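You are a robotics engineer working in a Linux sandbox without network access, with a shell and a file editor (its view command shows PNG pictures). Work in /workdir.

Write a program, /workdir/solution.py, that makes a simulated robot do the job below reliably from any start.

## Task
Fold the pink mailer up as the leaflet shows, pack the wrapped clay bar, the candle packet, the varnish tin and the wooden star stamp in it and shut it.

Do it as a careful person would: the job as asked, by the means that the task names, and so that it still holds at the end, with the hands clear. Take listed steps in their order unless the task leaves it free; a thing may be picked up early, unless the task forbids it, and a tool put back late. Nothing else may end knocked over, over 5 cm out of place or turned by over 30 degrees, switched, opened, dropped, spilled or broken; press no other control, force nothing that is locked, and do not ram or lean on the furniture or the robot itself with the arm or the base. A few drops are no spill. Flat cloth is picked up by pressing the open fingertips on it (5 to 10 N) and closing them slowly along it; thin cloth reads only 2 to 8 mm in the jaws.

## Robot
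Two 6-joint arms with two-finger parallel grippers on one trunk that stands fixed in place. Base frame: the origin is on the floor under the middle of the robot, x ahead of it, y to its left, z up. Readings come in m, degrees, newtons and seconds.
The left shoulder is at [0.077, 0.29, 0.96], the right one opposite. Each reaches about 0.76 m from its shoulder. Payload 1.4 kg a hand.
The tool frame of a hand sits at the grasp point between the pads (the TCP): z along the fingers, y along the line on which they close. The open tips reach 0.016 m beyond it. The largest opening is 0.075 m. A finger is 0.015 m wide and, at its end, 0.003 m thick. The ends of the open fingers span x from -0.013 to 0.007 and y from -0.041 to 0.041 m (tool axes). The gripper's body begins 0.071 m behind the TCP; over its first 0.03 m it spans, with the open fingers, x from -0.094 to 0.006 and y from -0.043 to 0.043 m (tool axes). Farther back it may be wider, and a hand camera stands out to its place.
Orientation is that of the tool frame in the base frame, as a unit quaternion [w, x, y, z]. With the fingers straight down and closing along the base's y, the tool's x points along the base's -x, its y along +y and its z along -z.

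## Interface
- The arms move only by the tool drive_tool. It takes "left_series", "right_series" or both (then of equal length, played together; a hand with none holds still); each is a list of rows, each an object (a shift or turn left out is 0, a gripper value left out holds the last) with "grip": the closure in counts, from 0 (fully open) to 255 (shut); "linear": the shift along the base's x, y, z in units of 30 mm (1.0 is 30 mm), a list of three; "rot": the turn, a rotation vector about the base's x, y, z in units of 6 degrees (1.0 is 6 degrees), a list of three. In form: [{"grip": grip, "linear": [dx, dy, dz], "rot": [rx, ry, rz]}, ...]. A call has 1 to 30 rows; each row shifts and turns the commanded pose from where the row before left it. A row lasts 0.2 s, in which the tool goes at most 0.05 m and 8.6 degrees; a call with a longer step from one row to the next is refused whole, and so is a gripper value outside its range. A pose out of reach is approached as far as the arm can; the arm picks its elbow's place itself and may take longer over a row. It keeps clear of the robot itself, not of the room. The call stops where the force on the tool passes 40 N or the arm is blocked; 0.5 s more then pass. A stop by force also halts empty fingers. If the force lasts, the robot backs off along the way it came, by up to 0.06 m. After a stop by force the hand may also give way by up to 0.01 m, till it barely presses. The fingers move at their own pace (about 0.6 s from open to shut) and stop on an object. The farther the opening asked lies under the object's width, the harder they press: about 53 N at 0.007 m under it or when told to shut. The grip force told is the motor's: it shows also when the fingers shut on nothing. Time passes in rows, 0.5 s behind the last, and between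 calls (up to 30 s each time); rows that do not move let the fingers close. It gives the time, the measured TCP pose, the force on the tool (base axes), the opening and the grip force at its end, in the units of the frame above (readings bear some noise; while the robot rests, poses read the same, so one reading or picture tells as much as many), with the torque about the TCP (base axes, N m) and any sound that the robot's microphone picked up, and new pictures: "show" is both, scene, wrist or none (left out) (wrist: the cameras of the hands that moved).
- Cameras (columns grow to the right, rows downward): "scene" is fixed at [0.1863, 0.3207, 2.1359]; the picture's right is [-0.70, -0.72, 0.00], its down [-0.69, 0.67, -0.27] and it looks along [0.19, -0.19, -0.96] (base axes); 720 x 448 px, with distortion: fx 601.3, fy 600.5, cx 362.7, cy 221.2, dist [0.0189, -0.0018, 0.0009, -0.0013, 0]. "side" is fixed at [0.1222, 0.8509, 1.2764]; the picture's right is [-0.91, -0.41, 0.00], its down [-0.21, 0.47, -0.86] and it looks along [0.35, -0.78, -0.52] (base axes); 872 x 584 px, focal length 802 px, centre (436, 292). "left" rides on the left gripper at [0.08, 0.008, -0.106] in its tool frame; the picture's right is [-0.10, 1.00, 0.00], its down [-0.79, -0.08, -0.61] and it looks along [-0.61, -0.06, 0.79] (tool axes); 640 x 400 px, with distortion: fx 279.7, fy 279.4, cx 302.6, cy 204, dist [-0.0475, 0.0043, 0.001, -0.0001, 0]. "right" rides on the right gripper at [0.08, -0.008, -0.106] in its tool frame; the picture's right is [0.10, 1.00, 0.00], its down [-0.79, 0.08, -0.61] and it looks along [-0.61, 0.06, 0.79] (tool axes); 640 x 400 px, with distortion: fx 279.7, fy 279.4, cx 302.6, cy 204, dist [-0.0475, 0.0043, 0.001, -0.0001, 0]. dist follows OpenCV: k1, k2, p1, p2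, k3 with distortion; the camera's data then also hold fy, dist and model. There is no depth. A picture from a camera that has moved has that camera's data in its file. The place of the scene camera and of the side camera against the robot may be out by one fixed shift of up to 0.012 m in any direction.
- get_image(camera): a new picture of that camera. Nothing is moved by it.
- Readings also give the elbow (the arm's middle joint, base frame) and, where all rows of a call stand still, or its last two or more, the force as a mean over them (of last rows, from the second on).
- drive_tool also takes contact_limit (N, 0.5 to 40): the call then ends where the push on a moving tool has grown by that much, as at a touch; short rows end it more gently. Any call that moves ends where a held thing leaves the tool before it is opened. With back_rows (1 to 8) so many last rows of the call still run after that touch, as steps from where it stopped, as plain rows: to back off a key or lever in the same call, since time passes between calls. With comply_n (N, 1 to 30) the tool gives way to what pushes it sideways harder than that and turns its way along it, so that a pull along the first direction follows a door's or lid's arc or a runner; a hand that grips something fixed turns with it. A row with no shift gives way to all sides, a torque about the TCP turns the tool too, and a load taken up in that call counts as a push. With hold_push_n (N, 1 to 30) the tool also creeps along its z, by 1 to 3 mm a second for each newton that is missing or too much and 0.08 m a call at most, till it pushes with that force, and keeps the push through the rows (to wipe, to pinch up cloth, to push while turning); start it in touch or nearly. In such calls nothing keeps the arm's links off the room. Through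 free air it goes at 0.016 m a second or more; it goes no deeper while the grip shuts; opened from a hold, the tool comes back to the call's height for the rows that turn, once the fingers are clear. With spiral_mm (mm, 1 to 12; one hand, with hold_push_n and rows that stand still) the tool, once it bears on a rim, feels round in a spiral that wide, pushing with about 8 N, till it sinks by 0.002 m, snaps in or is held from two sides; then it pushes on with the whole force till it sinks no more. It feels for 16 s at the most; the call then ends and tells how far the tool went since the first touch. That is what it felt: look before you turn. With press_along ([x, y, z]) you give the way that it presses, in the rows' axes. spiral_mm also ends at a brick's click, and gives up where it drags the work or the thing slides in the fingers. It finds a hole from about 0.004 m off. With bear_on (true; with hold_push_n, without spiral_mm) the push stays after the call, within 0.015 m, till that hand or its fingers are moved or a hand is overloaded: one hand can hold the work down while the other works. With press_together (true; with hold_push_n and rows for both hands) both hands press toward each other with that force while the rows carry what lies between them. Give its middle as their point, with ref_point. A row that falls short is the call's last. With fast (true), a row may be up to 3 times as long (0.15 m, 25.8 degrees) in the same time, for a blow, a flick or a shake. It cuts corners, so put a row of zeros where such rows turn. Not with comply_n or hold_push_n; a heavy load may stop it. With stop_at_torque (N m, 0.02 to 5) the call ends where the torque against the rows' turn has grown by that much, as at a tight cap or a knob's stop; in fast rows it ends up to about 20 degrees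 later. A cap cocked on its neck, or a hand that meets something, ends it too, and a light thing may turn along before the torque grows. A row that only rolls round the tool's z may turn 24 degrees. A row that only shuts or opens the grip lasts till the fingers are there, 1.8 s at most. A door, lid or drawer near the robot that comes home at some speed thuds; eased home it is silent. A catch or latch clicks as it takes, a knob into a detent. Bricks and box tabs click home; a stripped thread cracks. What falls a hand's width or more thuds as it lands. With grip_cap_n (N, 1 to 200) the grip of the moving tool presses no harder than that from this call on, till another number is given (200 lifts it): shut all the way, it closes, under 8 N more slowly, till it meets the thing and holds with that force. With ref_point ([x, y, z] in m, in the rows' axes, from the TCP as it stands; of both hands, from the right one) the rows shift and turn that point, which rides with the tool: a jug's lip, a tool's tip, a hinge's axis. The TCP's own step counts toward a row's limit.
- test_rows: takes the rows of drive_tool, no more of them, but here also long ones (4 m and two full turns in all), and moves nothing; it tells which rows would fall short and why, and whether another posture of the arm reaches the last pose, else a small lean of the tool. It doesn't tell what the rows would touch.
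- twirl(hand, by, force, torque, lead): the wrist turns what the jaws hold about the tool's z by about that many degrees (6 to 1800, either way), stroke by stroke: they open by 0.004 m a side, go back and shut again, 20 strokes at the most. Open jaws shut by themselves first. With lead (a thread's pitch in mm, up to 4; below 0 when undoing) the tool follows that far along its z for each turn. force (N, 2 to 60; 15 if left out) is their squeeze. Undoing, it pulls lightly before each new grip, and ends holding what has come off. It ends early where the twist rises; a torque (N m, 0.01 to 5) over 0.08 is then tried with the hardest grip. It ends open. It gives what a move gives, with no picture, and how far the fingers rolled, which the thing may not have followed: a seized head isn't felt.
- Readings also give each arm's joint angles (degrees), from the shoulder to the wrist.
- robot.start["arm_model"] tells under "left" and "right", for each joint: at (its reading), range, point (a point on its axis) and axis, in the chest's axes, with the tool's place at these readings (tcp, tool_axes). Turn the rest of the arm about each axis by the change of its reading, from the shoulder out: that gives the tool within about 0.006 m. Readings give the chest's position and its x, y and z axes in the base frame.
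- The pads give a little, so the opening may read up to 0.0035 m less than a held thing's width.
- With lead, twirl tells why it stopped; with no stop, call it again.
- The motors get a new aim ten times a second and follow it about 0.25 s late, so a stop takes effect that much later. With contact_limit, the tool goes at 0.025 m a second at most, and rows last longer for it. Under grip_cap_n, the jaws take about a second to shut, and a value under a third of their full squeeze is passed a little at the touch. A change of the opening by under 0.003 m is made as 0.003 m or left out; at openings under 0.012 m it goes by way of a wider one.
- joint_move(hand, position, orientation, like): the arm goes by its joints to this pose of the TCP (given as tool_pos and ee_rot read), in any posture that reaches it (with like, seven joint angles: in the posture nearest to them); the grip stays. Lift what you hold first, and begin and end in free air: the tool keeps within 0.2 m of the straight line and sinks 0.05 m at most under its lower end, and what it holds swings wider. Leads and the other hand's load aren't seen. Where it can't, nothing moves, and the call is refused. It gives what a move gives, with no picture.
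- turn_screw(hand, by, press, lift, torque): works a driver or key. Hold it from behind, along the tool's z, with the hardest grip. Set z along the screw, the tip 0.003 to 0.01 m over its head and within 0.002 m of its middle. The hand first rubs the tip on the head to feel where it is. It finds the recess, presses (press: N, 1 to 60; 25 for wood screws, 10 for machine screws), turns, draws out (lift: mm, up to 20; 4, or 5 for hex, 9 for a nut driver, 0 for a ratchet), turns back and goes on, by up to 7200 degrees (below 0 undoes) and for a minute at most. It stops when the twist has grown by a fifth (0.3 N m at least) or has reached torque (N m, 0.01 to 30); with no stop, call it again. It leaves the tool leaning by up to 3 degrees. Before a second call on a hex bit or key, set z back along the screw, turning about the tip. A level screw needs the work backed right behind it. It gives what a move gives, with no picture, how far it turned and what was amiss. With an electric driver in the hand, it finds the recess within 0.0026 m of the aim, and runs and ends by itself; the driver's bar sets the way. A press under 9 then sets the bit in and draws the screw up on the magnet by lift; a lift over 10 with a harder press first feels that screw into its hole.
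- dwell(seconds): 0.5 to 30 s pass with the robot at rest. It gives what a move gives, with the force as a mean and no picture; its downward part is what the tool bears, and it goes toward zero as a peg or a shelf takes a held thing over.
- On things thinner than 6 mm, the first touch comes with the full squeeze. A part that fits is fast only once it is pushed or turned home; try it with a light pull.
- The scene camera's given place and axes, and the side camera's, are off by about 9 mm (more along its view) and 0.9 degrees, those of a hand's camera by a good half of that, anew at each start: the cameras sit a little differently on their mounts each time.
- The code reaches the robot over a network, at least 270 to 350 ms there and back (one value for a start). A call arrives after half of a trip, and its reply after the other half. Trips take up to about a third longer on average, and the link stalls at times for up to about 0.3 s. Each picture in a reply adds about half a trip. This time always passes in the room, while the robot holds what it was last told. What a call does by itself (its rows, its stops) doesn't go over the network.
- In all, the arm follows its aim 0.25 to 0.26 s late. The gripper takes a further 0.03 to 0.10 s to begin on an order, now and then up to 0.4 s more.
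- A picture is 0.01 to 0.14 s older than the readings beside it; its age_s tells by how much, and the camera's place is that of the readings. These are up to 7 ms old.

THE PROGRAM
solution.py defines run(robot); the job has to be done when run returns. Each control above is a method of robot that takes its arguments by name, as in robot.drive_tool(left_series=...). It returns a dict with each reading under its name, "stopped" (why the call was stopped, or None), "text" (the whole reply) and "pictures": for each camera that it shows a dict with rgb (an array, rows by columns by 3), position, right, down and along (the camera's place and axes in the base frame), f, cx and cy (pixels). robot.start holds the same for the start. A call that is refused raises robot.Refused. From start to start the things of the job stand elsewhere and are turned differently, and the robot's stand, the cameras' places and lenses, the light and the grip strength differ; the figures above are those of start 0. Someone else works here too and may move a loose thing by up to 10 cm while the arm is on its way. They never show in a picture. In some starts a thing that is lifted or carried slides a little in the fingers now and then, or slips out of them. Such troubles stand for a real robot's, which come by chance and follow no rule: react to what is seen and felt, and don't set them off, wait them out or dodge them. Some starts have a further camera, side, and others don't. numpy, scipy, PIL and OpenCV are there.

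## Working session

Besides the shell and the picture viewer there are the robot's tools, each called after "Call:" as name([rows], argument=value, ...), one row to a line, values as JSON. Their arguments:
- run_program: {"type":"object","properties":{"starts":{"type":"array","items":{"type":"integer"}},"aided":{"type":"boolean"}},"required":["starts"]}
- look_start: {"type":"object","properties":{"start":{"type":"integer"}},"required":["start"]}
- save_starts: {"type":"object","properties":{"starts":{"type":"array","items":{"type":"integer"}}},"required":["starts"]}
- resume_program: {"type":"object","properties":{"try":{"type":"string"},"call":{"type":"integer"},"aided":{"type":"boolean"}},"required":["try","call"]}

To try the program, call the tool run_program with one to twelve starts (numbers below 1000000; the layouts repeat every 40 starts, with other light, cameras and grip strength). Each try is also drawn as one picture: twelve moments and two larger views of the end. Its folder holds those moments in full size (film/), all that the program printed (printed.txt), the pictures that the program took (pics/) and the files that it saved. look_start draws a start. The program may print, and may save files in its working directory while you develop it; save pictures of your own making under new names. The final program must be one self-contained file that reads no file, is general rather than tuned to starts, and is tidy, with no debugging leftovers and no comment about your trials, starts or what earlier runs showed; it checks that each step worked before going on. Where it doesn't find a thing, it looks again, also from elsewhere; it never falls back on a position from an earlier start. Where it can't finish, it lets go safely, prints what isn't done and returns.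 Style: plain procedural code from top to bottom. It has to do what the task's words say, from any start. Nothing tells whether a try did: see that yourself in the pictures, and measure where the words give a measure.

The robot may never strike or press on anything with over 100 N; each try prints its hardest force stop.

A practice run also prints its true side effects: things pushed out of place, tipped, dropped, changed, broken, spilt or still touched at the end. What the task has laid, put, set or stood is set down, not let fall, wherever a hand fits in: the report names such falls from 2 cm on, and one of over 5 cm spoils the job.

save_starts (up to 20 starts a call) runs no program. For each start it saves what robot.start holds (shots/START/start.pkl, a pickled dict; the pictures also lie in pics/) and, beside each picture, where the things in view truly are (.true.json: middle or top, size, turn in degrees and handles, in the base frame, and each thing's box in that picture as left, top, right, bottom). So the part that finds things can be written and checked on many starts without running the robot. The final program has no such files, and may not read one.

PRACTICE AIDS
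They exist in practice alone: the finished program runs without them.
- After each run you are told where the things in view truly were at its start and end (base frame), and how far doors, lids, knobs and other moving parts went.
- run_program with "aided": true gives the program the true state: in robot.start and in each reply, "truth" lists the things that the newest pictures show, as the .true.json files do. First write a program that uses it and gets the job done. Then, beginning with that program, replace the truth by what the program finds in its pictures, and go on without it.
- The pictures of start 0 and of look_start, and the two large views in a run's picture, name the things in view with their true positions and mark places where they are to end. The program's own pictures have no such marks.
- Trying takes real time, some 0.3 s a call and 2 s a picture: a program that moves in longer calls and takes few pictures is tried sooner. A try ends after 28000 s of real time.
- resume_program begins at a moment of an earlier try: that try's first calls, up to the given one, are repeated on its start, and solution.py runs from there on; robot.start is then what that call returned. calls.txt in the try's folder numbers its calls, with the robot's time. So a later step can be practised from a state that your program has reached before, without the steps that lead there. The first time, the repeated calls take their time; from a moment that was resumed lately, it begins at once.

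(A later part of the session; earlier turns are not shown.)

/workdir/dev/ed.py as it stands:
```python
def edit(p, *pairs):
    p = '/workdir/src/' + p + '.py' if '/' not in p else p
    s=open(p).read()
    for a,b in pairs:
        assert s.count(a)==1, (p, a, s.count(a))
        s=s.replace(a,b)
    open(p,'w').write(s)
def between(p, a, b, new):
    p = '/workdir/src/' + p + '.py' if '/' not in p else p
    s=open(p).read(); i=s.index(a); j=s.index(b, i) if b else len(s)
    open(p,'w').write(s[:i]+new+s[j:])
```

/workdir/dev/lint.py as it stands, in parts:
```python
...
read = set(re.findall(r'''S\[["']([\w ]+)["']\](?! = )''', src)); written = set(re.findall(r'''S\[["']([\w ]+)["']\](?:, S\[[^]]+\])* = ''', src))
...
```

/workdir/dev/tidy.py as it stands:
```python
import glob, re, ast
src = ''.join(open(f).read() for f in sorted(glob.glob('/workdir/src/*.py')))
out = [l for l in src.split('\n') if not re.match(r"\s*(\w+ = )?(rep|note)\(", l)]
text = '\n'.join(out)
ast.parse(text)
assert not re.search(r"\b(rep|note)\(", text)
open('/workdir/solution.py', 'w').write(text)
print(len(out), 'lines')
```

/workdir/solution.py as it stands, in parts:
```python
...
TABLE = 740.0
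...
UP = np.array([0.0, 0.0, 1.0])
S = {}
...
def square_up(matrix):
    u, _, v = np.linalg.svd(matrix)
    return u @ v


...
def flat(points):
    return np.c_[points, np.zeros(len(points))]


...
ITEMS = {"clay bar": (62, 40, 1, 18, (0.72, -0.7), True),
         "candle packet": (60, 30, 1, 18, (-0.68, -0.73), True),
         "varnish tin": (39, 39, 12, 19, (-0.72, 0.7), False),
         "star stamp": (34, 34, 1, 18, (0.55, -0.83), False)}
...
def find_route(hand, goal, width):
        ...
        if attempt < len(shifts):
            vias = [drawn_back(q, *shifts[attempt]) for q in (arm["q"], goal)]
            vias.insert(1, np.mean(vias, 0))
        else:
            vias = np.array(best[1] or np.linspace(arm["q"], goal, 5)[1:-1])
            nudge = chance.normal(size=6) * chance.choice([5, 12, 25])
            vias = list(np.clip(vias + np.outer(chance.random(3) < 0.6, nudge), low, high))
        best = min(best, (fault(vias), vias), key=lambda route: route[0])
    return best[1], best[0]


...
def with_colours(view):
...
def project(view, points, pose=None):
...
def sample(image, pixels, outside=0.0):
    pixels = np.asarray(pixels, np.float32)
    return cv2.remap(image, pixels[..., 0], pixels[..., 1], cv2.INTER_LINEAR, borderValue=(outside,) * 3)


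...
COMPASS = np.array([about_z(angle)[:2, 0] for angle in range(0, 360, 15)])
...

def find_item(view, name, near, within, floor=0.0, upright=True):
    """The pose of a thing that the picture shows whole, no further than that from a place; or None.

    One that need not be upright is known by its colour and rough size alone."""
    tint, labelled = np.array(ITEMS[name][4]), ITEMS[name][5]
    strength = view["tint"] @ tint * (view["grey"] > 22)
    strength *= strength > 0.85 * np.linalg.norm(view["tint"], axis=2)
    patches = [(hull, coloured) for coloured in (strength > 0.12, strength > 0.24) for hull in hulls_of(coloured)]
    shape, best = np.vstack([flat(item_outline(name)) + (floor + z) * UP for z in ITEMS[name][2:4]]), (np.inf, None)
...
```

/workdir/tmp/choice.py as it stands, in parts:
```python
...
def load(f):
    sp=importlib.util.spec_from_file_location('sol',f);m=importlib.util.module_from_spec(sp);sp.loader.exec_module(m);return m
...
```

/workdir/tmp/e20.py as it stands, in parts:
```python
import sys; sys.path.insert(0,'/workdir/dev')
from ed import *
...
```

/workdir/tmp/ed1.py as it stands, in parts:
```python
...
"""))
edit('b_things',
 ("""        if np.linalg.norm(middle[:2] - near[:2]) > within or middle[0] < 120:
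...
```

View /workdir/tmp/a.png

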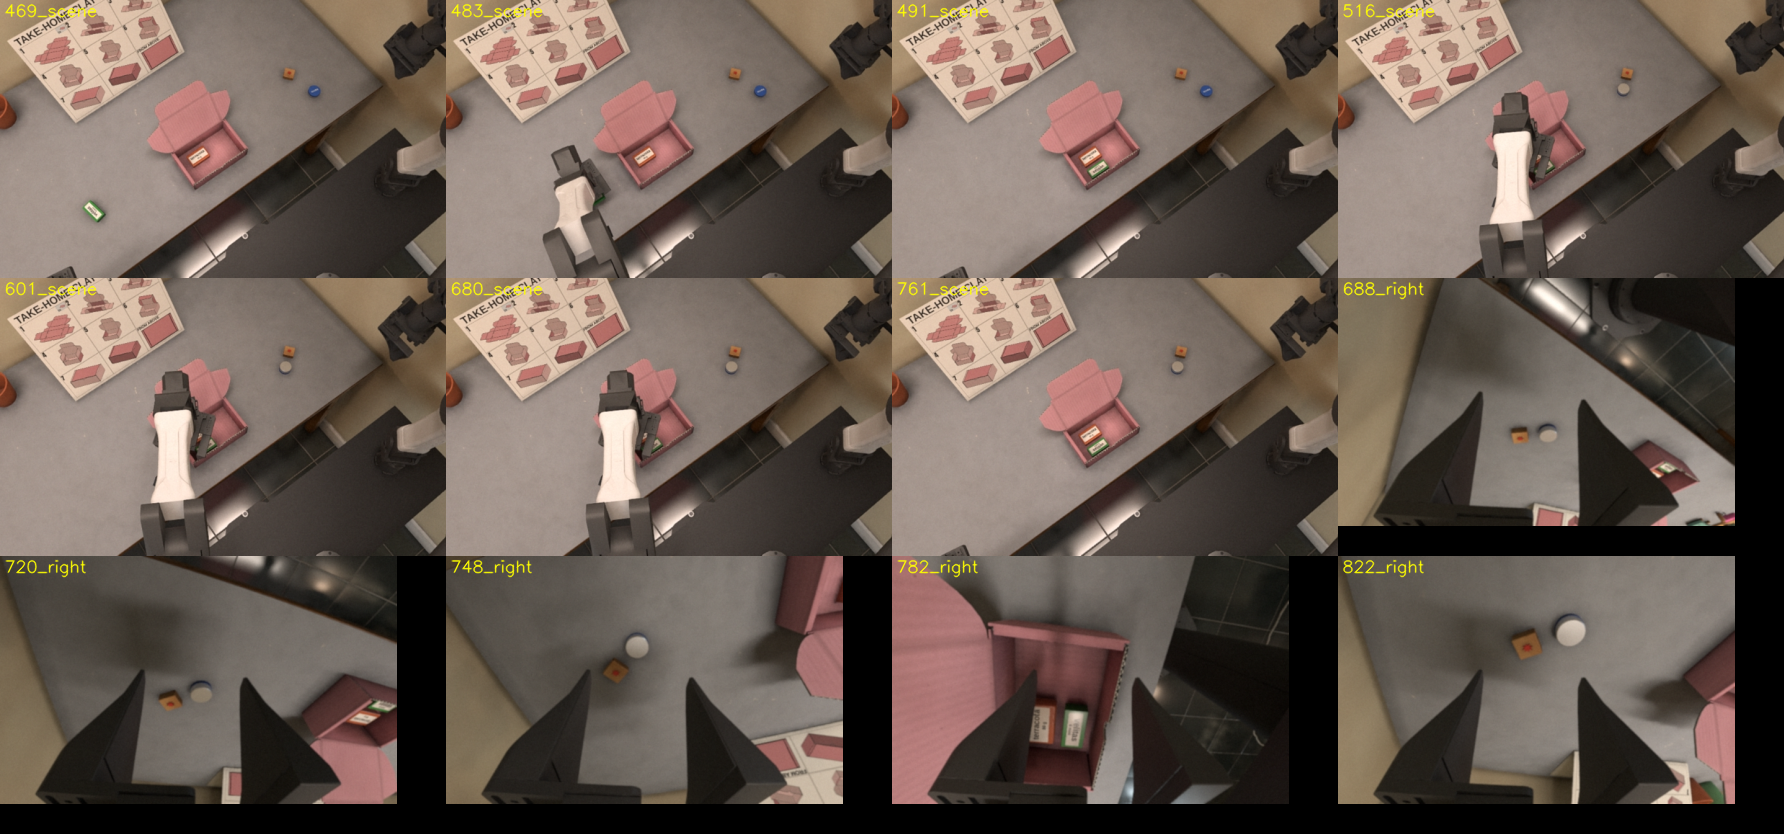

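View /workdir/tmp/b.png

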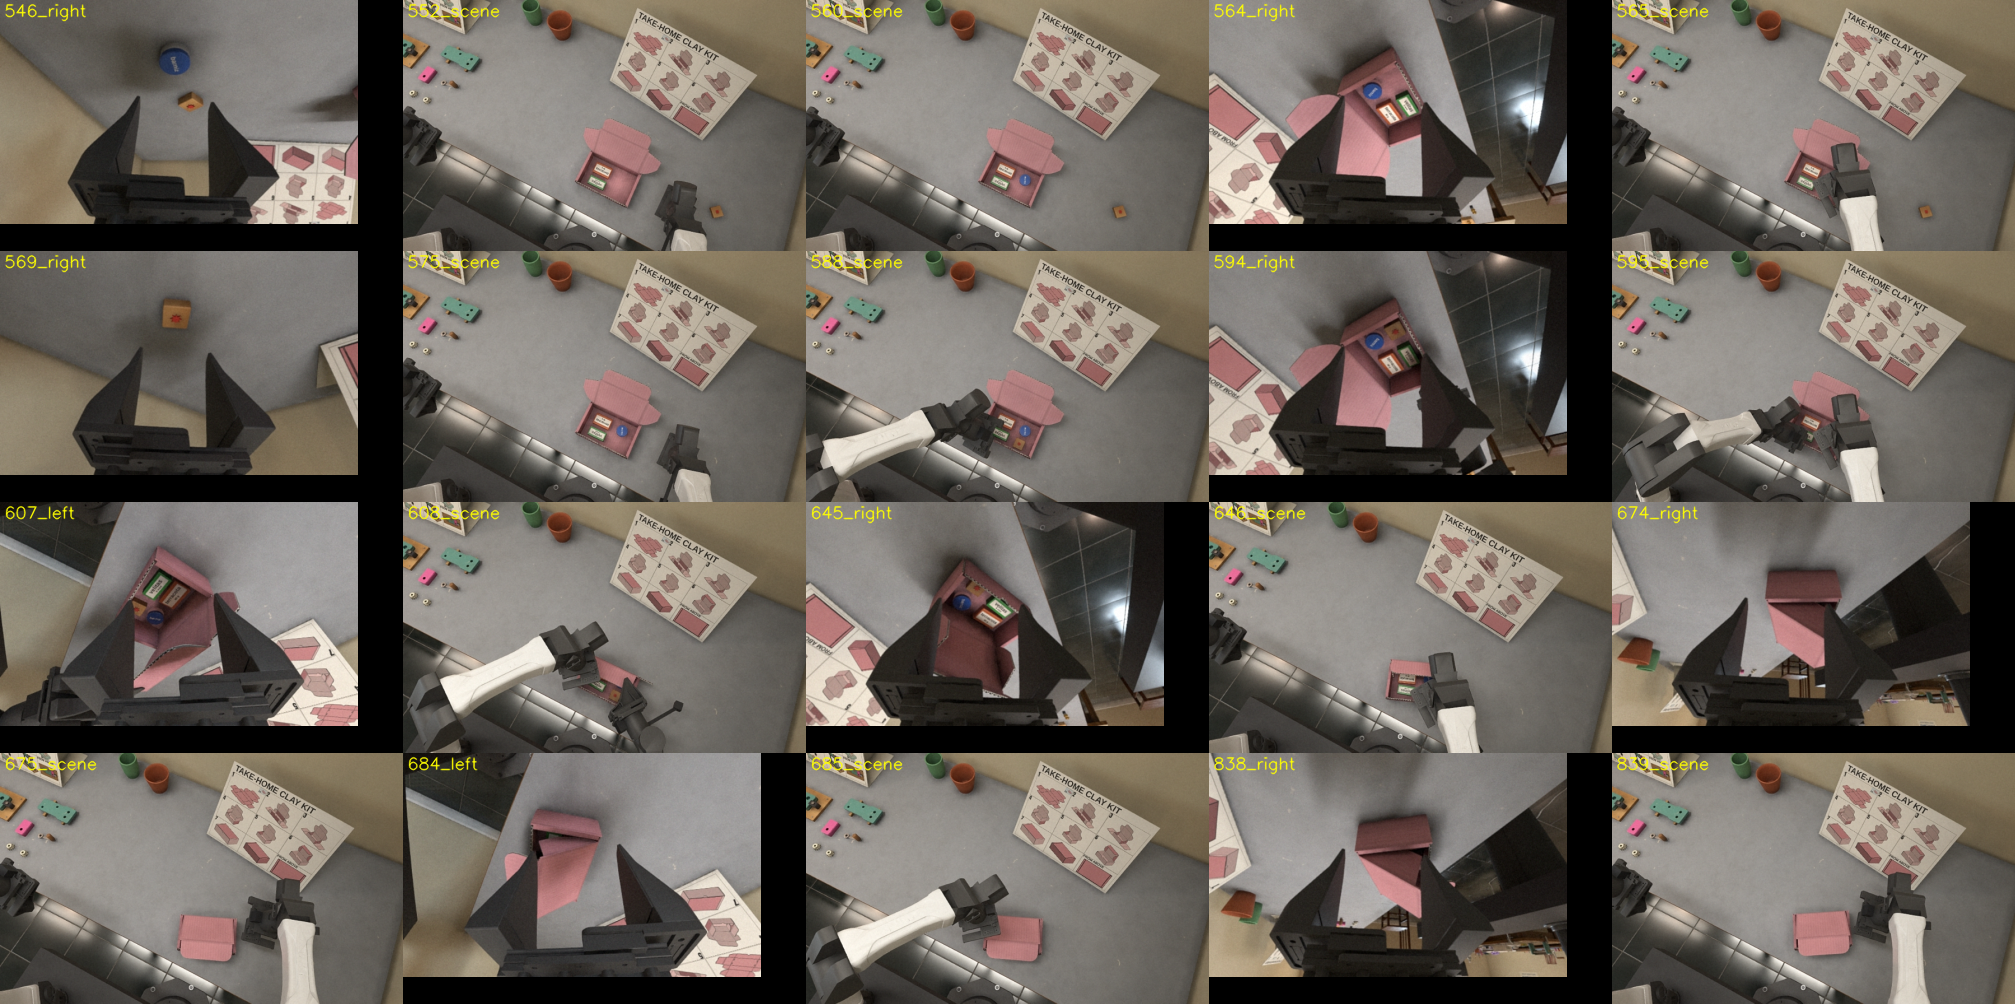

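```bash
cd /workdir && export OMP_NUM_THREADS=1 OPENBLAS_NUM_THREADS=1; stat -c '%y %n' runs/108_start*/printed.txt | cut -c12-19,36- | sort | tr '\n' ';'; echo; sed -n '/^def sample/,/^def fit(/p' solution.py; grep -n "^COMPASS" solution.py; rm -rf src_108; cp -r src src_108; python3 - <<'E'
import sys
sys.path.insert(0,'/workdir/dev')
from ed import *
edit('b_things',
('''def find_item(view, name, near, within, floor=0.0, upright=True):''',
'''def find_upturned_tin(view, near, within, floor):
    """The pose of the tin where it lies on its lid: a pale disc with a darker edge and some blue beside it; or None."""
    blue = cv2.dilate((view["tint"] @ ITEMS["varnish tin"][4] * (view["grey"] > 22)).astype(np.float32), np.ones((3, 3)))
    grey, best = np.log(view["grey"]), near[:2]
    for reach, step in ((min(within, 240), 3.0), (4, 0.5)):
        spots = best + np.mgrid[-reach:reach:step, -reach:reach:step].reshape(2, -1).T
        inside, edge = (project(view, flat((spots[:, None] + radius * COMPASS).reshape(-1, 2)) + (floor + 18) * UP)
                        .reshape(len(spots), -1, 2) for radius in (15, 21))
        contrast = np.sort(sample(grey, inside, 0.0) - sample(grey, edge, 9.0), axis=1)[:, :len(COMPASS) // 2].mean(1)
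        plain = np.abs(sample(view["tint"], inside, 9.0)).mean((1, 2)) < 0.1
        score = contrast * plain * (sample(blue, edge).max(1) > 0.2)
        best = spots[score.argmax()]
    return np.r_[best, 0] if score.max() > 0.08 else None


def find_item(view, name, near, within, floor=0.0, upright=True):'''),
('''    return best[1]
''','''    if best[1] is None and name == "varnish tin" and not upright:
        return find_upturned_tin(view, near, within, floor)
    return best[1]
'''))
E
python3 dev/tidy.py; cp solution.py tmp/solution_109.py; cp tmp/solution_107.py solution.py
cat > tmp/tin.py <<'E'
import sys,json,glob,time,cv2,numpy as np,importlib.util
sp=importlib.util.spec_from_file_location('sol','tmp/solution_109.py');m=importlib.util.module_from_spec(sp);sp.loader.exec_module(m)
np.set_printoptions(precision=0,suppress=True)
m.S.update(fixtures=np.zeros((1,3)),items={});m.S['sought in vain']=[]
def view(f):
    j=json.load(open(f[:-4]+'.json'));rgb=cv2.imread(f)[...,::-1].copy()
    v=dict(name='x',rgb=rgb,lens=np.array(j.get('dist',[0]*5)),focus=np.array([j['f'],j.get('fy',j['f'])]),centre=np.array([j['cx'],j['cy']]),
      pose=(np.array(j['position'])*1000,m.square_up(np.c_[j['right'],j['down'],j['along']])),hidden=np.zeros(rgb.shape[:2],np.uint8))
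    return m.with_colours(v)
fs=[f for f in sorted(glob.glob('runs/108_start428/pics/*.png')) if 483<=int(f.split('/')[-1][:3])<=603 and 'left' not in f]
for f in fs[int(sys.argv[1])::4]:
    v=view(f);t=time.time()
    print(f.split('/')[-1],m.find_item(v,'varnish tin',np.array([400.,-380,0]),450,upright=False),m.find_upturned_tin(v,np.array([400.,-380,0]),450,0),round(time.time()-t,1),flush=True)
E
(timeout 25 python3 tmp/tin.py 0 > tmp/c0.txt 2>&1 & timeout 25 python3 tmp/tin.py 2 > tmp/c1.txt 2>&1; wait); sort tmp/c0.txt tmp/c1.txt
```

```text
00:15:38 runs/108_start404/printed.txt;00:16:08 runs/108_start409/printed.txt;00:16:38 runs/108_start400/printed.txt;00:17:40 runs/108_start413/printed.txt;00:17:48 runs/108_start439/printed.txt;00:17:49 runs/108_start412/printed.txt;00:17:50 runs/108_start406/printed.txt;00:18:26 runs/108_start415/printed.txt;00:18:28 runs/108_start428/printed.txt;00:19:43 runs/108_start411/printed.txt;00:19:51 runs/108_start435/printed.txt;00:24:01 runs/108_start402/printed.txt;
def sample(image, pixels, outside=0.0):
    pixels = np.asarray(pixels, np.float32)
    return cv2.remap(image, pixels[..., 0], pixels[..., 1], cv2.INTER_LINEAR, borderValue=(outside,) * 3)


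def fit(errors, x, rounds=3, soft=1.0, plain=0):
954:COMPASS = np.array([about_z(angle)[:2, 0] for angle in range(0, 360, 15)])
2301 lines
483_scene.png [ 420. -399.   -0.] None 0.3
491_scene.png [ 420. -399.   -4.] None 0.3
495_right.png None None 0.4
498_right.png [ 416. -378.  -34.] None 0.2
516_scene.png None None 0.4
521_right.png None None 0.4
524_right.png None None 0.4
527_right.png None None 0.4
539_right.png None None 0.5
541_right.png None None 0.4
544_right.png None None 0.5
559_right.png None None 0.5
562_right.png None None 0.4
565_right.png None None 0.4
582_right.png None None 0.4
584_right.png None None 0.4
588_right.png None None 0.4
591_right.png None None 0.4
603_scene.png None None 0.4
```

```bash
cd /workdir && export OMP_NUM_THREADS=1 OPENBLAS_NUM_THREADS=1; python3 - <<'E'
import sys
sys.argv=['x','0']
src=open('tmp/tin.py').read().split("fs=[")[0]
exec(src)
np.set_printoptions(precision=2,suppress=True,linewidth=200)
ims=[]
for n in ('518_scene','748_right','822_right','720_right','688_right'):
    v=view(f'runs/108_start428/pics/{n}.png')
    blue=cv2.dilate((v["tint"]@m.ITEMS["varnish tin"][4]*(v["grey"]>22)).astype(np.float32),np.ones((3,3)))
    grey=np.log(v['grey'])
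    spots=np.array([469,-312])+np.mgrid[-50:50:1.,-50:50:1.].reshape(2,-1).T
    for radii in ((15,21),(14,19.5)):
        i,e=(m.project(v,m.flat((spots[:,None]+r*m.COMPASS).reshape(-1,2))+18*m.UP).reshape(len(spots),-1,2) for r in radii)
        d=m.sample(grey,i,0.)-m.sample(grey,e,9.)
        c=np.sort(d,1)[:,:12].mean(1); k=c.argmax()
        print(n,radii,spots[k],round(c[k],2),'mean',round(d[k].mean(),2),'tint',np.abs(m.sample(v['tint'],i,9.)).mean((1,2))[k].round(2),'blue',m.sample(blue,e).max(1)[k].round(2),grey.dtype,m.flat(spots[:1]))
    x,y=e[k].mean(0).astype(int); im=cv2.resize(v['rgb'][y-50:y+50,x-50:x+50,::-1],None,fx=3,fy=3,interpolation=cv2.INTER_CUBIC)
    for p in e[k]: cv2.circle(im,((p-[x-50,y-50])*3+1).astype(int).tolist(),1,(0,255,255),-1)
    ims.append(im)
cv2.imwrite('tmp/a.png',np.hstack(ims))
E
```

```text
518_scene (15, 21) [ 448. -263.] 0.01 mean 0.18 tint 0.07 blue 0.02 float32 [[ 419. -362.    0.]]
518_scene (14, 19.5) [ 449. -263.] 0.01 mean 0.19 tint 0.05 blue 0.02 float32 [[ 419. -362.    0.]]
748_right (15, 21) [ 449. -336.] 0.0 mean 0.01 tint 0.0 blue 0.01 float32 [[ 419. -362.    0.]]
748_right (14, 19.5) [ 460. -356.] 0.0 mean 0.01 tint 0.01 blue 0.01 float32 [[ 419. -362.    0.]]
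822_right (15, 21) [ 517. -356.] -0.0 mean 0.0 tint 0.01 blue -0.0 float32 [[ 419. -362.    0.]]
822_right (14, 19.5) [ 507. -361.] -0.0 mean 0.0 tint 0.01 blue -0.0 float32 [[ 419. -362.    0.]]
Traceback (most recent call last):
  File "<stdin>", line 17, in <module>
cv2.error: OpenCV(4.12.0) /io/opencv/modules/imgproc/src/resize.cpp:4208: error: (-215:Assertion failed) !ssize.empty() in function 'resize'
```

View /workdir/tmp/a.png

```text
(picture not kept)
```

```bash
cd /workdir && export OMP_NUM_THREADS=1 OPENBLAS_NUM_THREADS=1; python3 - <<'E'
import sys
sys.path.insert(0,'/workdir/dev')
from ed import *
edit('b_things',
('''        inside, edge = (project(view, flat((spots[:, None] + radius * COMPASS).reshape(-1, 2)) + (floor + 18) * UP)
''','''        inside, edge = (project(view, flat((spots[:, None] + radius * COMPASS).reshape(-1, 2)) + (TABLE + floor + 18) * UP)
'''))
E
python3 dev/tidy.py; cp solution.py tmp/solution_109.py; cp tmp/solution_107.py solution.py
(timeout 25 python3 tmp/tin.py 0 > tmp/c0.txt 2>&1 & timeout 25 python3 tmp/tin.py 2 > tmp/c1.txt 2>&1; wait); sort tmp/c0.txt tmp/c1.txt
python3 - <<'E'
import sys
sys.argv=['x','0']
exec(open('tmp/tin.py').read().split("fs=[")[0])
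ims=[]
for n in ('518_scene','748_right','822_right','720_right','688_right'):
    v=view(f'runs/108_start428/pics/{n}.png')
    p=m.find_upturned_tin(v,np.array([400.,-380,0]),450,0); print(n,p)
    if p is None: continue
    e=m.project(v,m.flat(p[:2]+19*m.COMPASS)+758*m.UP)
    x,y=e.mean(0).astype(int); im=cv2.resize(v['rgb'][y-50:y+50,x-50:x+50,::-1],None,fx=3,fy=3,interpolation=cv2.INTER_CUBIC)
    for q in e: cv2.circle(im,((q-[x-50,y-50])*3+1).astype(int).tolist(),1,(0,255,255),-1)
    ims.append(im)
cv2.imwrite('tmp/c.png',np.hstack(ims))
E
```

```text
2301 lines
483_scene.png [ 420. -399.   -0.] None 0.3
491_scene.png [ 420. -399.   -4.] None 0.3
495_right.png None None 0.5
498_right.png [ 416. -378.  -34.] None 0.2
516_scene.png None None 0.4
521_right.png [ 467. -300.    0.] [ 467. -300.    0.] 0.5
524_right.png None None 0.4
527_right.png [ 474. -296.    0.] [ 474. -296.    0.] 0.4
539_right.png None None 0.4
541_right.png None None 0.4
544_right.png None None 0.4
559_right.png None None 0.4
562_right.png None None 0.4
565_right.png [ 474. -297.    0.] [ 474. -297.    0.] 0.5
582_right.png [ 468. -303.    0.] [ 468. -303.    0.] 0.4
584_right.png [ 468. -302.    0.] [ 468. -302.    0.] 0.4
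588_right.png [ 464. -305.    0.] [ 464. -305.    0.] 0.4
591_right.png None None 0.4
603_scene.png [ 480. -329.    0.] [ 480. -329.    0.] 0.4
518_scene None
748_right [ 472. -301.    0.]
822_right [ 468. -302.    0.]
720_right None
688_right None
```

View /workdir/tmp/c.png

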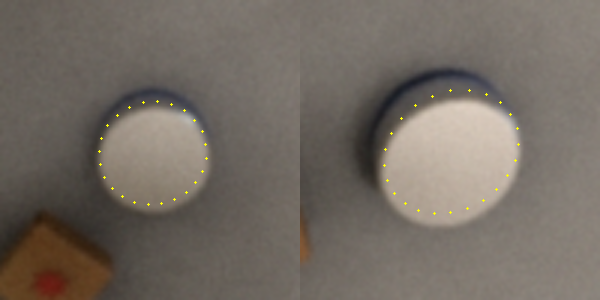

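```bash
cd /workdir && export OMP_NUM_THREADS=1 OPENBLAS_NUM_THREADS=1; python3 - <<'E'
import sys
sys.path.insert(0,'/workdir/dev')
from ed import *
edit('b_things',
('''        inside, edge = (project(view, flat((spots[:, None] + radius * COMPASS).reshape(-1, 2)) + (TABLE + floor + 18) * UP)
                        .reshape(len(spots), -1, 2) for radius in (15, 21))
''','''        inside, edge, lid = (project(view, flat((spots[:, None] + radius * COMPASS).reshape(-1, 2)) + (TABLE + floor + z) * UP)
                             .reshape(len(spots), -1, 2) for radius, z in ((16, 18), (21, 18), (19.5, 4)))
'''),
('''(sample(blue, edge).max(1) > 0.2)''','''(sample(blue, lid).max(1) > 0.16)'''),
('''score.max() > 0.08''','''score.max() > 0.06'''))
E
python3 dev/tidy.py; python3 dev/lint.py; cp solution.py tmp/solution_109.py
cat > tmp/tin2.py <<'E'
import sys
exec(open('tmp/tin.py').read().split("fs=[")[0])
fs=sorted(glob.glob('runs/108_start404/pics/*.png'))[::11]+sorted(glob.glob('runs/108_start402/pics/*.png'))[::13]
hits=[(f,p) for f in fs for p in [m.find_upturned_tin(view(f),np.array([400.,-300,0]),450,0)] if p is not None]
print('pictures without an upturned tin',len(fs),'hits',hits)
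E
timeout 40 python3 tmp/tin2.py > tmp/c1.txt 2>&1 &
timeout 25 python3 tmp/tin.py 0; python3 - <<'E'
import sys
sys.argv=['x','0']
exec(open('tmp/tin.py').read().split("fs=[")[0])
ims=[]
for n in ('518_scene','748_right','822_right','720_right','688_right'):
    v=view(f'runs/108_start428/pics/{n}.png')
    p=m.find_upturned_tin(v,np.array([400.,-380,0]),450,0); print(n,p)
    if p is None: continue
    e=m.project(v,m.flat(p[:2]+19*m.COMPASS)+758*m.UP)
    x,y=e.mean(0).astype(int); im=cv2.resize(v['rgb'][y-50:y+50,x-50:x+50,::-1],None,fx=3,fy=3,interpolation=cv2.INTER_CUBIC)
    for q in e: cv2.circle(im,((q-[x-50,y-50])*3+1).astype(int).tolist(),1,(0,255,255),-1)
    ims.append(im)
cv2.imwrite('tmp/c.png',np.hstack(ims))
E
wait; cat tmp/c1.txt; diff tmp/solution_107.py solution.py
```

```text
2301 lines
unused local None in run
never used: ['run']
keys read, never written: {'varnish tin'} written, never read: set()
483_scene.png [ 420. -399.   -0.] None 0.3
495_right.png None None 0.4
516_scene.png [ 483. -331.    0.] [ 483. -331.    0.] 0.4
524_right.png [ 475. -286.    0.] [ 475. -286.    0.] 0.5
539_right.png None None 0.5
544_right.png None None 0.6
562_right.png [ 475. -289.    0.] [ 475. -289.    0.] 0.6
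582_right.png [ 470. -301.    0.] [ 470. -301.    0.] 0.6
588_right.png [ 466. -296.    0.] [ 466. -296.    0.] 0.7
603_scene.png [ 483. -331.    0.] [ 483. -331.    0.] 0.6
518_scene [ 483. -330.    0.]
748_right [ 474. -300.    0.]
822_right [ 470. -300.    0.]
720_right [ 478. -294.    0.]
688_right [ 474. -286.    0.]
pictures without an upturned tin 38 hits []
971a972,986
> def find_upturned_tin(view, near, within, floor):
>     """The pose of the tin where it lies on its lid: a pale disc with a darker edge and some blue beside it; or None."""
>     blue = cv2.dilate((view["tint"] @ ITEMS["varnish tin"][4] * (view["grey"] > 22)).astype(np.float32), np.ones((3, 3)))
>     grey, best = np.log(view["grey"]), near[:2]
>     for reach, step in ((min(within, 240), 3.0), (4, 0.5)):
>         spots = best + np.mgrid[-reach:reach:step, -reach:reach:step].reshape(2, -1).T
>         inside, edge, lid = (project(view, flat((spots[:, None] + radius * COMPASS).reshape(-1, 2)) + (TABLE + floor + z) * UP)
>                              .reshape(len(spots), -1, 2) for radius, z in ((16, 18), (21, 18), (19.5, 4)))
>         contrast = np.sort(sample(grey, inside, 0.0) - sample(grey, edge, 9.0), axis=1)[:, :len(COMPASS) // 2].mean(1)
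>         plain = np.abs(sample(view["tint"], inside, 9.0)).mean((1, 2)) < 0.1
>         score = contrast * plain * (sample(blue, lid).max(1) > 0.16)
>         best = spots[score.argmax()]
>     return np.r_[best, 0] if score.max() > 0.06 else None
> 
> 
1006a1022,1023
>     if best[1] is None and name == "varnish tin" and not upright:
>         return find_upturned_tin(view, near, within, floor)
```

View /workdir/tmp/c.png

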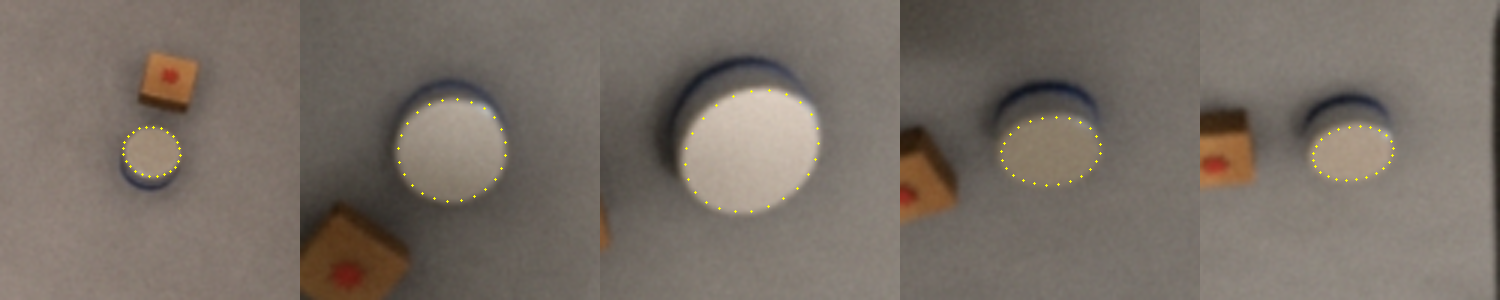

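Call:
run_program(starts=[428,441,447,459,463,477], aided=false)

```text
start 428: the program ran to its end; ended at 1200 s after 580 calls; force stops 0; side effects: none; picture: runs/109_start428/film.png
truly, at the start (base frame, m): pink mailer middle [0.454, -0.072, 0.741], turned 24.0 degrees; wrapped clay bar middle [0.645, 0.224, 0.749], turned -123.0 degrees; pink mailer inside top [0.452, -0.068, 0.743], turned 24.0 degrees; candle packet middle [0.487, 0.376, 0.749], turned 13.0 degrees; varnish tin middle [0.592, -0.219, 0.749], turned 82.0 degrees; wooden star stamp middle [0.47, -0.333, 0.749], turned -48.0 degrees; roller hand crank middle [0.494, 0.738, 0.761], turned -82.0 degrees; pink mailer left front ear middle [0.382, -0.196, 0.741], turned to -0.0 degrees (shut 90.0, open 0.0); pink mailer left inner wall middle [0.281, -0.147, 0.741], turned to -0.0 degrees (shut 90.0, open 0.0); pink mailer tuck flap middle [0.353, 0.158, 0.741], turned to -0.0 degrees (shut 90.0, open 0.0); roller side plate middle [0.61, 0.769, 0.758], turned -90.0 degrees; cheek rest middle [0.61, 0.765, 0.746], turned -90.0 degrees; pink mailer left wall top middle [0.311, -0.134, 0.741], turned to -0.0 degrees (shut 90.0, open 0.0); pink mailer left outer wall middle [0.341, -0.121, 0.741], turned to -0.0 degrees (shut 90.0, open 0.0)
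truly, at the end (base frame, m): pink mailer middle [0.424, -0.002, 0.741], turned -69.0 degrees; wrapped clay bar middle [0.43, 0.036, 0.752], turned -65.0 degrees; pink mailer inside top [0.428, 0.0, 0.743], turned -69.0 degrees; candle packet middle [0.39, 0.018, 0.752], turned 104.0 degrees; varnish tin middle [0.463, -0.034, 0.752], turned 129.0 degrees; wooden star stamp middle [0.415, -0.051, 0.752], turned 111.0 degrees
truly, parts that move: pink mailer left front ear turns from 90 (shut) to 0 (open) degrees: -0 at the start, -18.9 to 172 on the way, 89.5 at the end; pink mailer left inner wall turns from 90 (shut) to 0 (open) degrees: -0 at the start, -0 to 109.9 on the way, 90.9 at the end; pink mailer tuck flap turns from 90 (shut) to 0 (open) degrees: -0 at the start, -3.6 to 131.9 on the way, 88.1 at the end; pink mailer left wall top turns from 90 (shut) to 0 (open) degrees: -0 at the start, -0.1 to 99.3 on the way, 88.4 at the end; pink mailer left outer wall turns from 90 (shut) to 0 (open) degrees: -0 at the start, -0 to 90.4 on the way, 89.5 at the end; pink mailer left back ear turns from 90 (shut) to 0 (open) degrees: 0 at the start, -7.3 to 149.6 on the way, 89.5 at the end; pink mailer back wall turns from 90 (shut) to 0 (open) degrees: -0 at the start, -0 to 141.2 on the way, 90.9 at the end; pink mailer front wall turns from 90 (shut) to 0 (open) degrees: 0 at the start, 0 to 143.7 on the way, 89.4 at the end
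The mailer is folded, packed and shut.

start 441: the program ran to its end; ended at 1293 s after 634 calls; force stops 0; side effects: none; picture: runs/109_start441/film.png
truly, at the start (base frame, m): pink mailer middle [0.382, -0.031, 0.741], turned -111.0 degrees; wrapped clay bar middle [0.3, 0.255, 0.749], turned -34.0 degrees; pink mailer inside top [0.386, -0.033, 0.743], turned -111.0 degrees; candle packet middle [0.47, 0.27, 0.749], turned -3.0 degrees; varnish tin middle [0.443, -0.276, 0.749], turned -22.0 degrees; wooden star stamp middle [0.429, -0.359, 0.749], turned 30.0 degrees; pink mailer right wall top middle [0.325, -0.176, 0.741], turned to 0.0 degrees (shut 90.0, open 0.0); pink mailer right inner wall middle [0.314, -0.206, 0.741], turned to 0.0 degrees (shut 90.0, open 0.0); pink mailer left front ear middle [0.345, 0.107, 0.741], turned to -0.0 degrees (shut 90.0, open 0.0); pink mailer right outer wall middle [0.337, -0.146, 0.741], turned to -0.0 degrees (shut 90.0, open 0.0); pink mailer right back ear middle [0.419, -0.169, 0.741], turned to 0.0 degrees (shut 90.0, open 0.0); pink mailer front wall middle [0.302, 0.0, 0.741], turned to 0.0 degrees (shut 90.0, open 0.0); pink mailer left outer wall middle [0.427, 0.083, 0.741], turned to -0.0 degrees (shut 90.0, open 0.0); pink mailer left wall top middle [0.439, 0.114, 0.741], turned to 0.0 degrees (shut 90.0, open 0.0); pink mailer right front ear middle [0.261, -0.107, 0.741], turned to -0.0 degrees (shut 90.0, open 0.0); pink mailer left inner wall middle [0.451, 0.144, 0.741], turned to 0.0 degrees (shut 90.0, open 0.0)
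truly, at the end (base frame, m): pink mailer middle [0.419, 0.001, 0.741], turned -69.0 degrees; wrapped clay bar middle [0.423, 0.037, 0.752], turned 111.0 degrees; pink mailer inside top [0.423, 0.002, 0.743], turned -69.0 degrees; candle packet middle [0.376, 0.019, 0.752], turned 112.0 degrees; varnish tin middle [0.454, -0.032, 0.752], turned 1.0 degrees; wooden star stamp middle [0.409, -0.052, 0.752], turned 21.0 degrees; roller hand crank middle [0.394, 0.689, 0.761], turned -82.0 degrees; roller side plate middle [0.51, 0.719, 0.758], turned -90.0 degrees; cheek rest middle [0.51, 0.715, 0.746], turned -90.0 degrees
truly, parts that move: pink mailer right wall top turns from 90 (shut) to 0 (open) degrees: 0 at the start, 0 to 99.5 on the way, 88.7 at the end; pink mailer right inner wall turns from 90 (shut) to 0 (open) degrees: 0 at the start, 0 to 109.2 on the way, 90.6 at the end; pink mailer left front ear turns from 90 (shut) to 0 (open) degrees: -0 at the start, -7.7 to 171.4 on the way, 89.5 at the end; pink mailer right outer wall turns from 90 (shut) to 0 (open) degrees: -0 at the start, -0 to 90.4 on the way, 89.5 at the end; pink mailer right back ear turns from 90 (shut) to 0 (open) degrees: 0 at the start, -0.9 to 140.6 on the way, 89.5 at the end; pink mailer front wall turns from 90 (shut) to 0 (open) degrees: 0 at the start, -1.5 to 138.6 on the way, 89.3 at the end; pink mailer left outer wall turns from 90 (shut) to 0 (open) degrees: -0 at the start, -0 to 90.4 on the way, 89.5 at the end; pink mailer left wall top turns from 90 (shut) to 0 (open) degrees: 0 at the start, 0 to 97.3 on the way, 87.7 at the end
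Setback: the varnish tin has slipped out of the jaws
The mailer is folded, packed and shut.

start 447: the program ran to its end; ended at 1211 s after 591 calls; force stops 0; side effects: none; picture: runs/109_start447/film.png
truly, at the start (base frame, m): pink mailer middle [0.463, -0.025, 0.741], turned -67.0 degrees; wrapped clay bar middle [0.423, 0.234, 0.749], turned -115.0 degrees; pink mailer inside top [0.467, -0.024, 0.743], turned -67.0 degrees; candle packet middle [0.564, 0.243, 0.749], turned -63.0 degrees; varnish tin middle [0.596, -0.267, 0.749], turned 80.0 degrees; wooden star stamp middle [0.538, -0.339, 0.749], turned 146.0 degrees; pink mailer left front ear middle [0.341, 0.048, 0.741], turned to -0.0 degrees (shut 90.0, open 0.0); pink mailer left wall top middle [0.403, 0.119, 0.741], turned to 0.0 degrees (shut 90.0, open 0.0); pink mailer left inner wall middle [0.39, 0.148, 0.741], turned to 0.0 degrees (shut 90.0, open 0.0); pink mailer left outer wall middle [0.416, 0.088, 0.741], turned to -0.0 degrees (shut 90.0, open 0.0); pink mailer front wall middle [0.384, -0.058, 0.741], turned to 0.0 degrees (shut 90.0, open 0.0); pink mailer left back ear middle [0.497, 0.113, 0.741], turned to 0.0 degrees (shut 90.0, open 0.0); pink mailer right front ear middle [0.43, -0.164, 0.741], turned to -0.0 degrees (shut 90.0, open 0.0); pink mailer back wall middle [0.543, 0.008, 0.741], turned to -0.0 degrees (shut 90.0, open 0.0); pink mailer right outer wall middle [0.511, -0.139, 0.741], turned to -0.0 degrees (shut 90.0, open 0.0); pink mailer right wall top middle [0.523, -0.169, 0.741], turned to 0.0 degrees (shut 90.0, open 0.0)
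truly, at the end (base frame, m): pink mailer middle [0.427, 0.007, 0.741], turned -68.0 degrees; wrapped clay bar middle [0.434, 0.045, 0.752], turned -67.0 degrees; pink mailer inside top [0.431, 0.009, 0.743], turned -68.0 degrees; candle packet middle [0.394, 0.027, 0.752], turned 103.0 degrees; varnish tin middle [0.466, -0.027, 0.752], turned 148.0 degrees; wooden star stamp middle [0.419, -0.045, 0.752], turned -159.0 degrees; roller hand crank middle [0.494, 0.638, 0.761], turned -82.0 degrees
truly, parts that move: pink mailer left front ear turns from 90 (shut) to 0 (open) degrees: -0 at the start, -16.9 to 172 on the way, 89.5 at the end; pink mailer left wall top turns from 90 (shut) to 0 (open) degrees: 0 at the start, -0.1 to 99.4 on the way, 87.9 at the end; pink mailer left inner wall turns from 90 (shut) to 0 (open) degrees: 0 at the start, 0 to 110.7 on the way, 91.4 at the end; pink mailer left outer wall turns from 90 (shut) to 0 (open) degrees: -0 at the start, -0 to 90.4 on the way, 89.5 at the end; pink mailer front wall turns from 90 (shut) to 0 (open) degrees: 0 at the start, 0 to 142.8 on the way, 89.4 at the end; pink mailer left back ear turns from 90 (shut) to 0 (open) degrees: 0 at the start, -7.6 to 147.5 on the way, 89.5 at the end; pink mailer right front ear turns from 90 (shut) to 0 (open) degrees: -0 at the start, -16.9 to 172 on the way, 89.5 at the end; pink mailer back wall turns from 90 (shut) to 0 (open) degrees: -0 at the start, -0 to 141.4 on the way, 90.9 at the end
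The mailer is folded, packed and shut.

start 459: the program ran to its end; ended at 1328 s after 645 calls; force stops 1, the hardest at 40 N; side effects: none; picture: runs/109_start459/film.png
truly, at the start (base frame, m): pink mailer middle [0.513, -0.039, 0.741], turned 123.0 degrees; wrapped clay bar middle [0.367, 0.19, 0.749], turned 53.0 degrees; pink mailer inside top [0.509, -0.041, 0.743], turned 123.0 degrees; candle packet middle [0.564, 0.179, 0.749], turned 4.0 degrees; varnish tin middle [0.264, -0.389, 0.749], turned 164.0 degrees; wooden star stamp middle [0.426, -0.32, 0.749], turned 180.0 degrees; pink mailer right lid wing middle [0.312, -0.045, 0.741], turned to 0.0 degrees (shut 90.0, open 0.0); pink mailer right back ear middle [0.379, 0.011, 0.741], turned to 0.0 degrees (shut 90.0, open 0.0); pink mailer tuck flap middle [0.302, -0.176, 0.741], turned to -0.0 degrees (shut 90.0, open 0.0); pink mailer right inner wall middle [0.41, 0.119, 0.741], turned to 0.0 degrees (shut 90.0, open 0.0); pink mailer lid middle [0.37, -0.132, 0.741], turned to -0.0 degrees (shut 90.0, open 0.0); pink mailer right wall top middle [0.428, 0.092, 0.741], turned to 0.0 degrees (shut 90.0, open 0.0); pink mailer right outer wall middle [0.446, 0.064, 0.741], turned to -0.0 degrees (shut 90.0, open 0.0); pink mailer left lid wing middle [0.426, -0.219, 0.741], turned to 0.0 degrees (shut 90.0, open 0.0); pink mailer back wall middle [0.44, -0.086, 0.741], turned to -0.0 degrees (shut 90.0, open 0.0); pink mailer left back ear middle [0.504, -0.181, 0.741], turned to 0.0 degrees (shut 90.0, open 0.0)
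truly, at the end (base frame, m): pink mailer middle [0.434, 0.0, 0.741], turned -68.0 degrees; wrapped clay bar middle [0.44, 0.036, 0.752], turned 113.0 degrees; pink mailer inside top [0.438, 0.002, 0.743], turned -68.0 degrees; candle packet middle [0.404, 0.021, 0.752], turned 110.0 degrees; varnish tin middle [0.474, -0.031, 0.752], turned -102.0 degrees; wooden star stamp middle [0.429, -0.05, 0.752], turned -159.0 degrees; roller hand crank middle [0.394, 0.639, 0.761], turned -82.0 degrees; roller side plate middle [0.51, 0.669, 0.758], turned -90.0 degrees
truly, parts that move: pink mailer right lid wing turns from 90 (shut) to 0 (open) degrees: 0 at the start, 0 to 172 on the way, 99.4 at the end; pink mailer right back ear turns from 90 (shut) to 0 (open) degrees: 0 at the start, -6.8 to 147.2 on the way, 89.5 at the end; pink mailer tuck flap turns from 90 (shut) to 0 (open) degrees: -0 at the start, -3.6 to 128.3 on the way, 88.1 at the end; pink mailer right inner wall turns from 90 (shut) to 0 (open) degrees: 0 at the start, 0 to 108.1 on the way, 90.5 at the end; pink mailer lid turns from 90 (shut) to 0 (open) degrees: -0 at the start, -60.3 to 91.5 on the way, 91.5 at the end; pink mailer right wall top turns from 90 (shut) to 0 (open) degrees: 0 at the start, 0 to 99.4 on the way, 88.8 at the end; pink mailer right outer wall turns from 90 (shut) to 0 (open) degrees: -0 at the start, -0 to 90.4 on the way, 89.5 at the end; pink mailer left lid wing turns from 90 (shut) to 0 (open) degrees: 0 at the start, 0 to 172 on the way, 103.1 at the end
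Setback: the candle packet has slipped out of the jaws
The mailer is folded, packed and shut.

start 463: the program ran to its end; ended at 1201 s after 570 calls; force stops 0; side effects: none; picture: runs/109_start463/film.png
truly, at the start (base frame, m): pink mailer middle [0.498, -0.072, 0.741], turned 0.0 degrees; wrapped clay bar middle [0.332, 0.279, 0.749], turned -163.0 degrees; pink mailer inside top [0.498, -0.068, 0.743], turned 0.0 degrees; candle packet middle [0.566, 0.349, 0.749], turned -116.0 degrees; varnish tin middle [0.495, -0.44, 0.749], turned 81.0 degrees; wooden star stamp middle [0.436, -0.322, 0.749], turned -140.0 degrees; pink mailer left lid wing middle [0.396, 0.1, 0.741], turned to 0.0 degrees (shut 90.0, open 0.0); pink mailer left front ear middle [0.383, -0.156, 0.741], turned to -0.0 degrees (shut 90.0, open 0.0); pink mailer left back ear middle [0.384, 0.013, 0.741], turned to 0.0 degrees (shut 90.0, open 0.0); pink mailer left wall top middle [0.342, -0.071, 0.741], turned to 0.0 degrees (shut 90.0, open 0.0); pink mailer left inner wall middle [0.31, -0.071, 0.741], turned to 0.0 degrees (shut 90.0, open 0.0); pink mailer left outer wall middle [0.375, -0.071, 0.741], turned to -0.0 degrees (shut 90.0, open 0.0); pink mailer front wall middle [0.497, -0.158, 0.741], turned to 0.0 degrees (shut 90.0, open 0.0); pink mailer lid middle [0.499, 0.098, 0.741], turned to -0.0 degrees (shut 90.0, open 0.0); pink mailer back wall middle [0.499, 0.014, 0.741], turned to -0.0 degrees (shut 90.0, open 0.0); pink mailer tuck flap middle [0.5, 0.179, 0.741], turned to -0.0 degrees (shut 90.0, open 0.0)
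truly, at the end (base frame, m): pink mailer middle [0.431, 0.0, 0.741], turned -69.0 degrees; wrapped clay bar middle [0.441, 0.036, 0.752], turned -69.0 degrees; pink mailer inside top [0.435, 0.001, 0.743], turned -69.0 degrees; candle packet middle [0.392, 0.018, 0.752], turned -68.0 degrees; varnish tin middle [0.465, -0.033, 0.752], turned 127.0 degrees; wooden star stamp middle [0.425, -0.048, 0.752], turned -69.0 degrees; roller hand crank middle [0.444, 0.638, 0.761], turned -82.0 degrees; roller side plate middle [0.56, 0.669, 0.758], turned -90.0 degrees; cheek rest middle [0.56, 0.665, 0.746], turned -90.0 degrees
truly, parts that move: pink mailer left lid wing turns from 90 (shut) to 0 (open) degrees: 0 at the start, 0 to 172 on the way, 103.3 at the end; pink mailer left front ear turns from 90 (shut) to 0 (open) degrees: -0 at the start, -3.1 to 172 on the way, 89.5 at the end; pink mailer left back ear turns from 90 (shut) to 0 (open) degrees: 0 at the start, -7 to 149.7 on the way, 89.5 at the end; pink mailer left wall top turns from 90 (shut) to 0 (open) degrees: 0 at the start, 0 to 99.5 on the way, 88.9 at the end; pink mailer left inner wall turns from 90 (shut) to 0 (open) degrees: 0 at the start, 0 to 105.8 on the way, 90.4 at the end; pink mailer left outer wall turns from 90 (shut) to 0 (open) degrees: -0 at the start, -0.3 to 90.4 on the way, 89.5 at the end; pink mailer front wall turns from 90 (shut) to 0 (open) degrees: 0 at the start, 0 to 136.1 on the way, 89.5 at the end; pink mailer lid turns from 90 (shut) to 0 (open) degrees: -0 at the start, -61.3 to 91.5 on the way, 91.5 at the end
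The mailer is folded, packed and shut.

start 477: the program ran to its end; ended at 1251 s after 603 calls; force stops 0; side effects: none; picture: runs/109_start477/film.png
truly, at the start (base frame, m): pink mailer middle [0.352, 0.04, 0.741], turned -115.0 degrees; wrapped clay bar middle [0.574, 0.283, 0.749], turned -67.0 degrees; pink mailer inside top [0.355, 0.038, 0.743], turned -115.0 degrees; candle packet middle [0.55, 0.152, 0.749], turned -158.0 degrees; varnish tin middle [0.555, -0.248, 0.749], turned -145.0 degrees; wooden star stamp middle [0.378, -0.251, 0.749], turned 18.0 degrees; pink mailer left front ear middle [0.323, 0.179, 0.741], turned to -0.0 degrees (shut 90.0, open 0.0); pink mailer left outer wall middle [0.403, 0.151, 0.741], turned to -0.0 degrees (shut 90.0, open 0.0); pink mailer left wall top middle [0.417, 0.181, 0.741], turned to 0.0 degrees (shut 90.0, open 0.0); pink mailer left inner wall middle [0.43, 0.211, 0.741], turned to 0.0 degrees (shut 90.0, open 0.0); pink mailer front wall middle [0.274, 0.075, 0.741], turned to 0.0 degrees (shut 90.0, open 0.0); pink mailer left back ear middle [0.477, 0.109, 0.741], turned to 0.0 degrees (shut 90.0, open 0.0); pink mailer back wall middle [0.43, 0.004, 0.741], turned to -0.0 degrees (shut 90.0, open 0.0); pink mailer left lid wing middle [0.551, 0.062, 0.741], turned to 0.0 degrees (shut 90.0, open 0.0); pink mailer right front ear middle [0.227, -0.03, 0.741], turned to -0.0 degrees (shut 90.0, open 0.0); pink mailer right outer wall middle [0.3, -0.072, 0.741], turned to -0.0 degrees (shut 90.0, open 0.0)
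truly, at the end (base frame, m): pink mailer middle [0.437, -0.001, 0.741], turned -70.0 degrees; wrapped clay bar middle [0.442, 0.035, 0.752], turned 110.0 degrees; pink mailer inside top [0.441, 0.0, 0.743], turned -70.0 degrees; candle packet middle [0.403, 0.019, 0.752], turned -79.0 degrees; varnish tin middle [0.47, -0.035, 0.752], turned -90.0 degrees; wooden star stamp middle [0.428, -0.051, 0.752], turned 21.0 degrees; roller hand crank middle [0.394, 0.689, 0.761], turned -82.0 degrees
truly, parts that move: pink mailer left front ear turns from 90 (shut) to 0 (open) degrees: -0 at the start, -8.7 to 172 on the way, 89.5 at the end; pink mailer left outer wall turns from 90 (shut) to 0 (open) degrees: -0 at the start, -0 to 90.4 on the way, 89.5 at the end; pink mailer left wall top turns from 90 (shut) to 0 (open) degrees: 0 at the start, 0 to 99 on the way, 88.8 at the end; pink mailer left inner wall turns from 90 (shut) to 0 (open) degrees: 0 at the start, 0 to 111.3 on the way, 90.5 at the end; pink mailer front wall turns from 90 (shut) to 0 (open) degrees: 0 at the start, 0 to 139.1 on the way, 89.4 at the end; pink mailer left back ear turns from 90 (shut) to 0 (open) degrees: 0 at the start, -0.8 to 148.7 on the way, 89.5 at the end; pink mailer back wall turns from 90 (shut) to 0 (open) degrees: -0 at the start, -0 to 141.1 on the way, 90.9 at the end; pink mailer left lid wing turns from 90 (shut) to 0 (open) degrees: 0 at the start, 0 to 172 on the way, 103.2 at the end
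The mailer is folded, packed and shut.
```

```bash
cd /workdir; cmp solution.py runs/109_start441/solution.py && echo "solution.py is the build just tried"; OMP_NUM_THREADS=1 python3 - <<'E'
import cv2,glob,numpy as np
ims=[]
for r,ss in (('108',[412,404,409,415,413,435,439,411,400,406]),('109',[428,441,447,459,463,477])):
  for s in ss:
    f=sorted(glob.glob(f'runs/{r}_start{s}/pics/*_right.png'),key=lambda p:int(p.split('/')[-1].split('_')[0]))[-1]
    im=cv2.imread(f)[70:280,190:450].copy()
    cv2.putText(im,f'{r}/{s}',(4,18),0,0.55,(0,255,255),2);ims.append(im)
cv2.imwrite('tmp/a.png',np.vstack([np.hstack(ims[i:i+4]) for i in (0,4,8,12)]))
E
```

```text
solution.py is the build just tried
```

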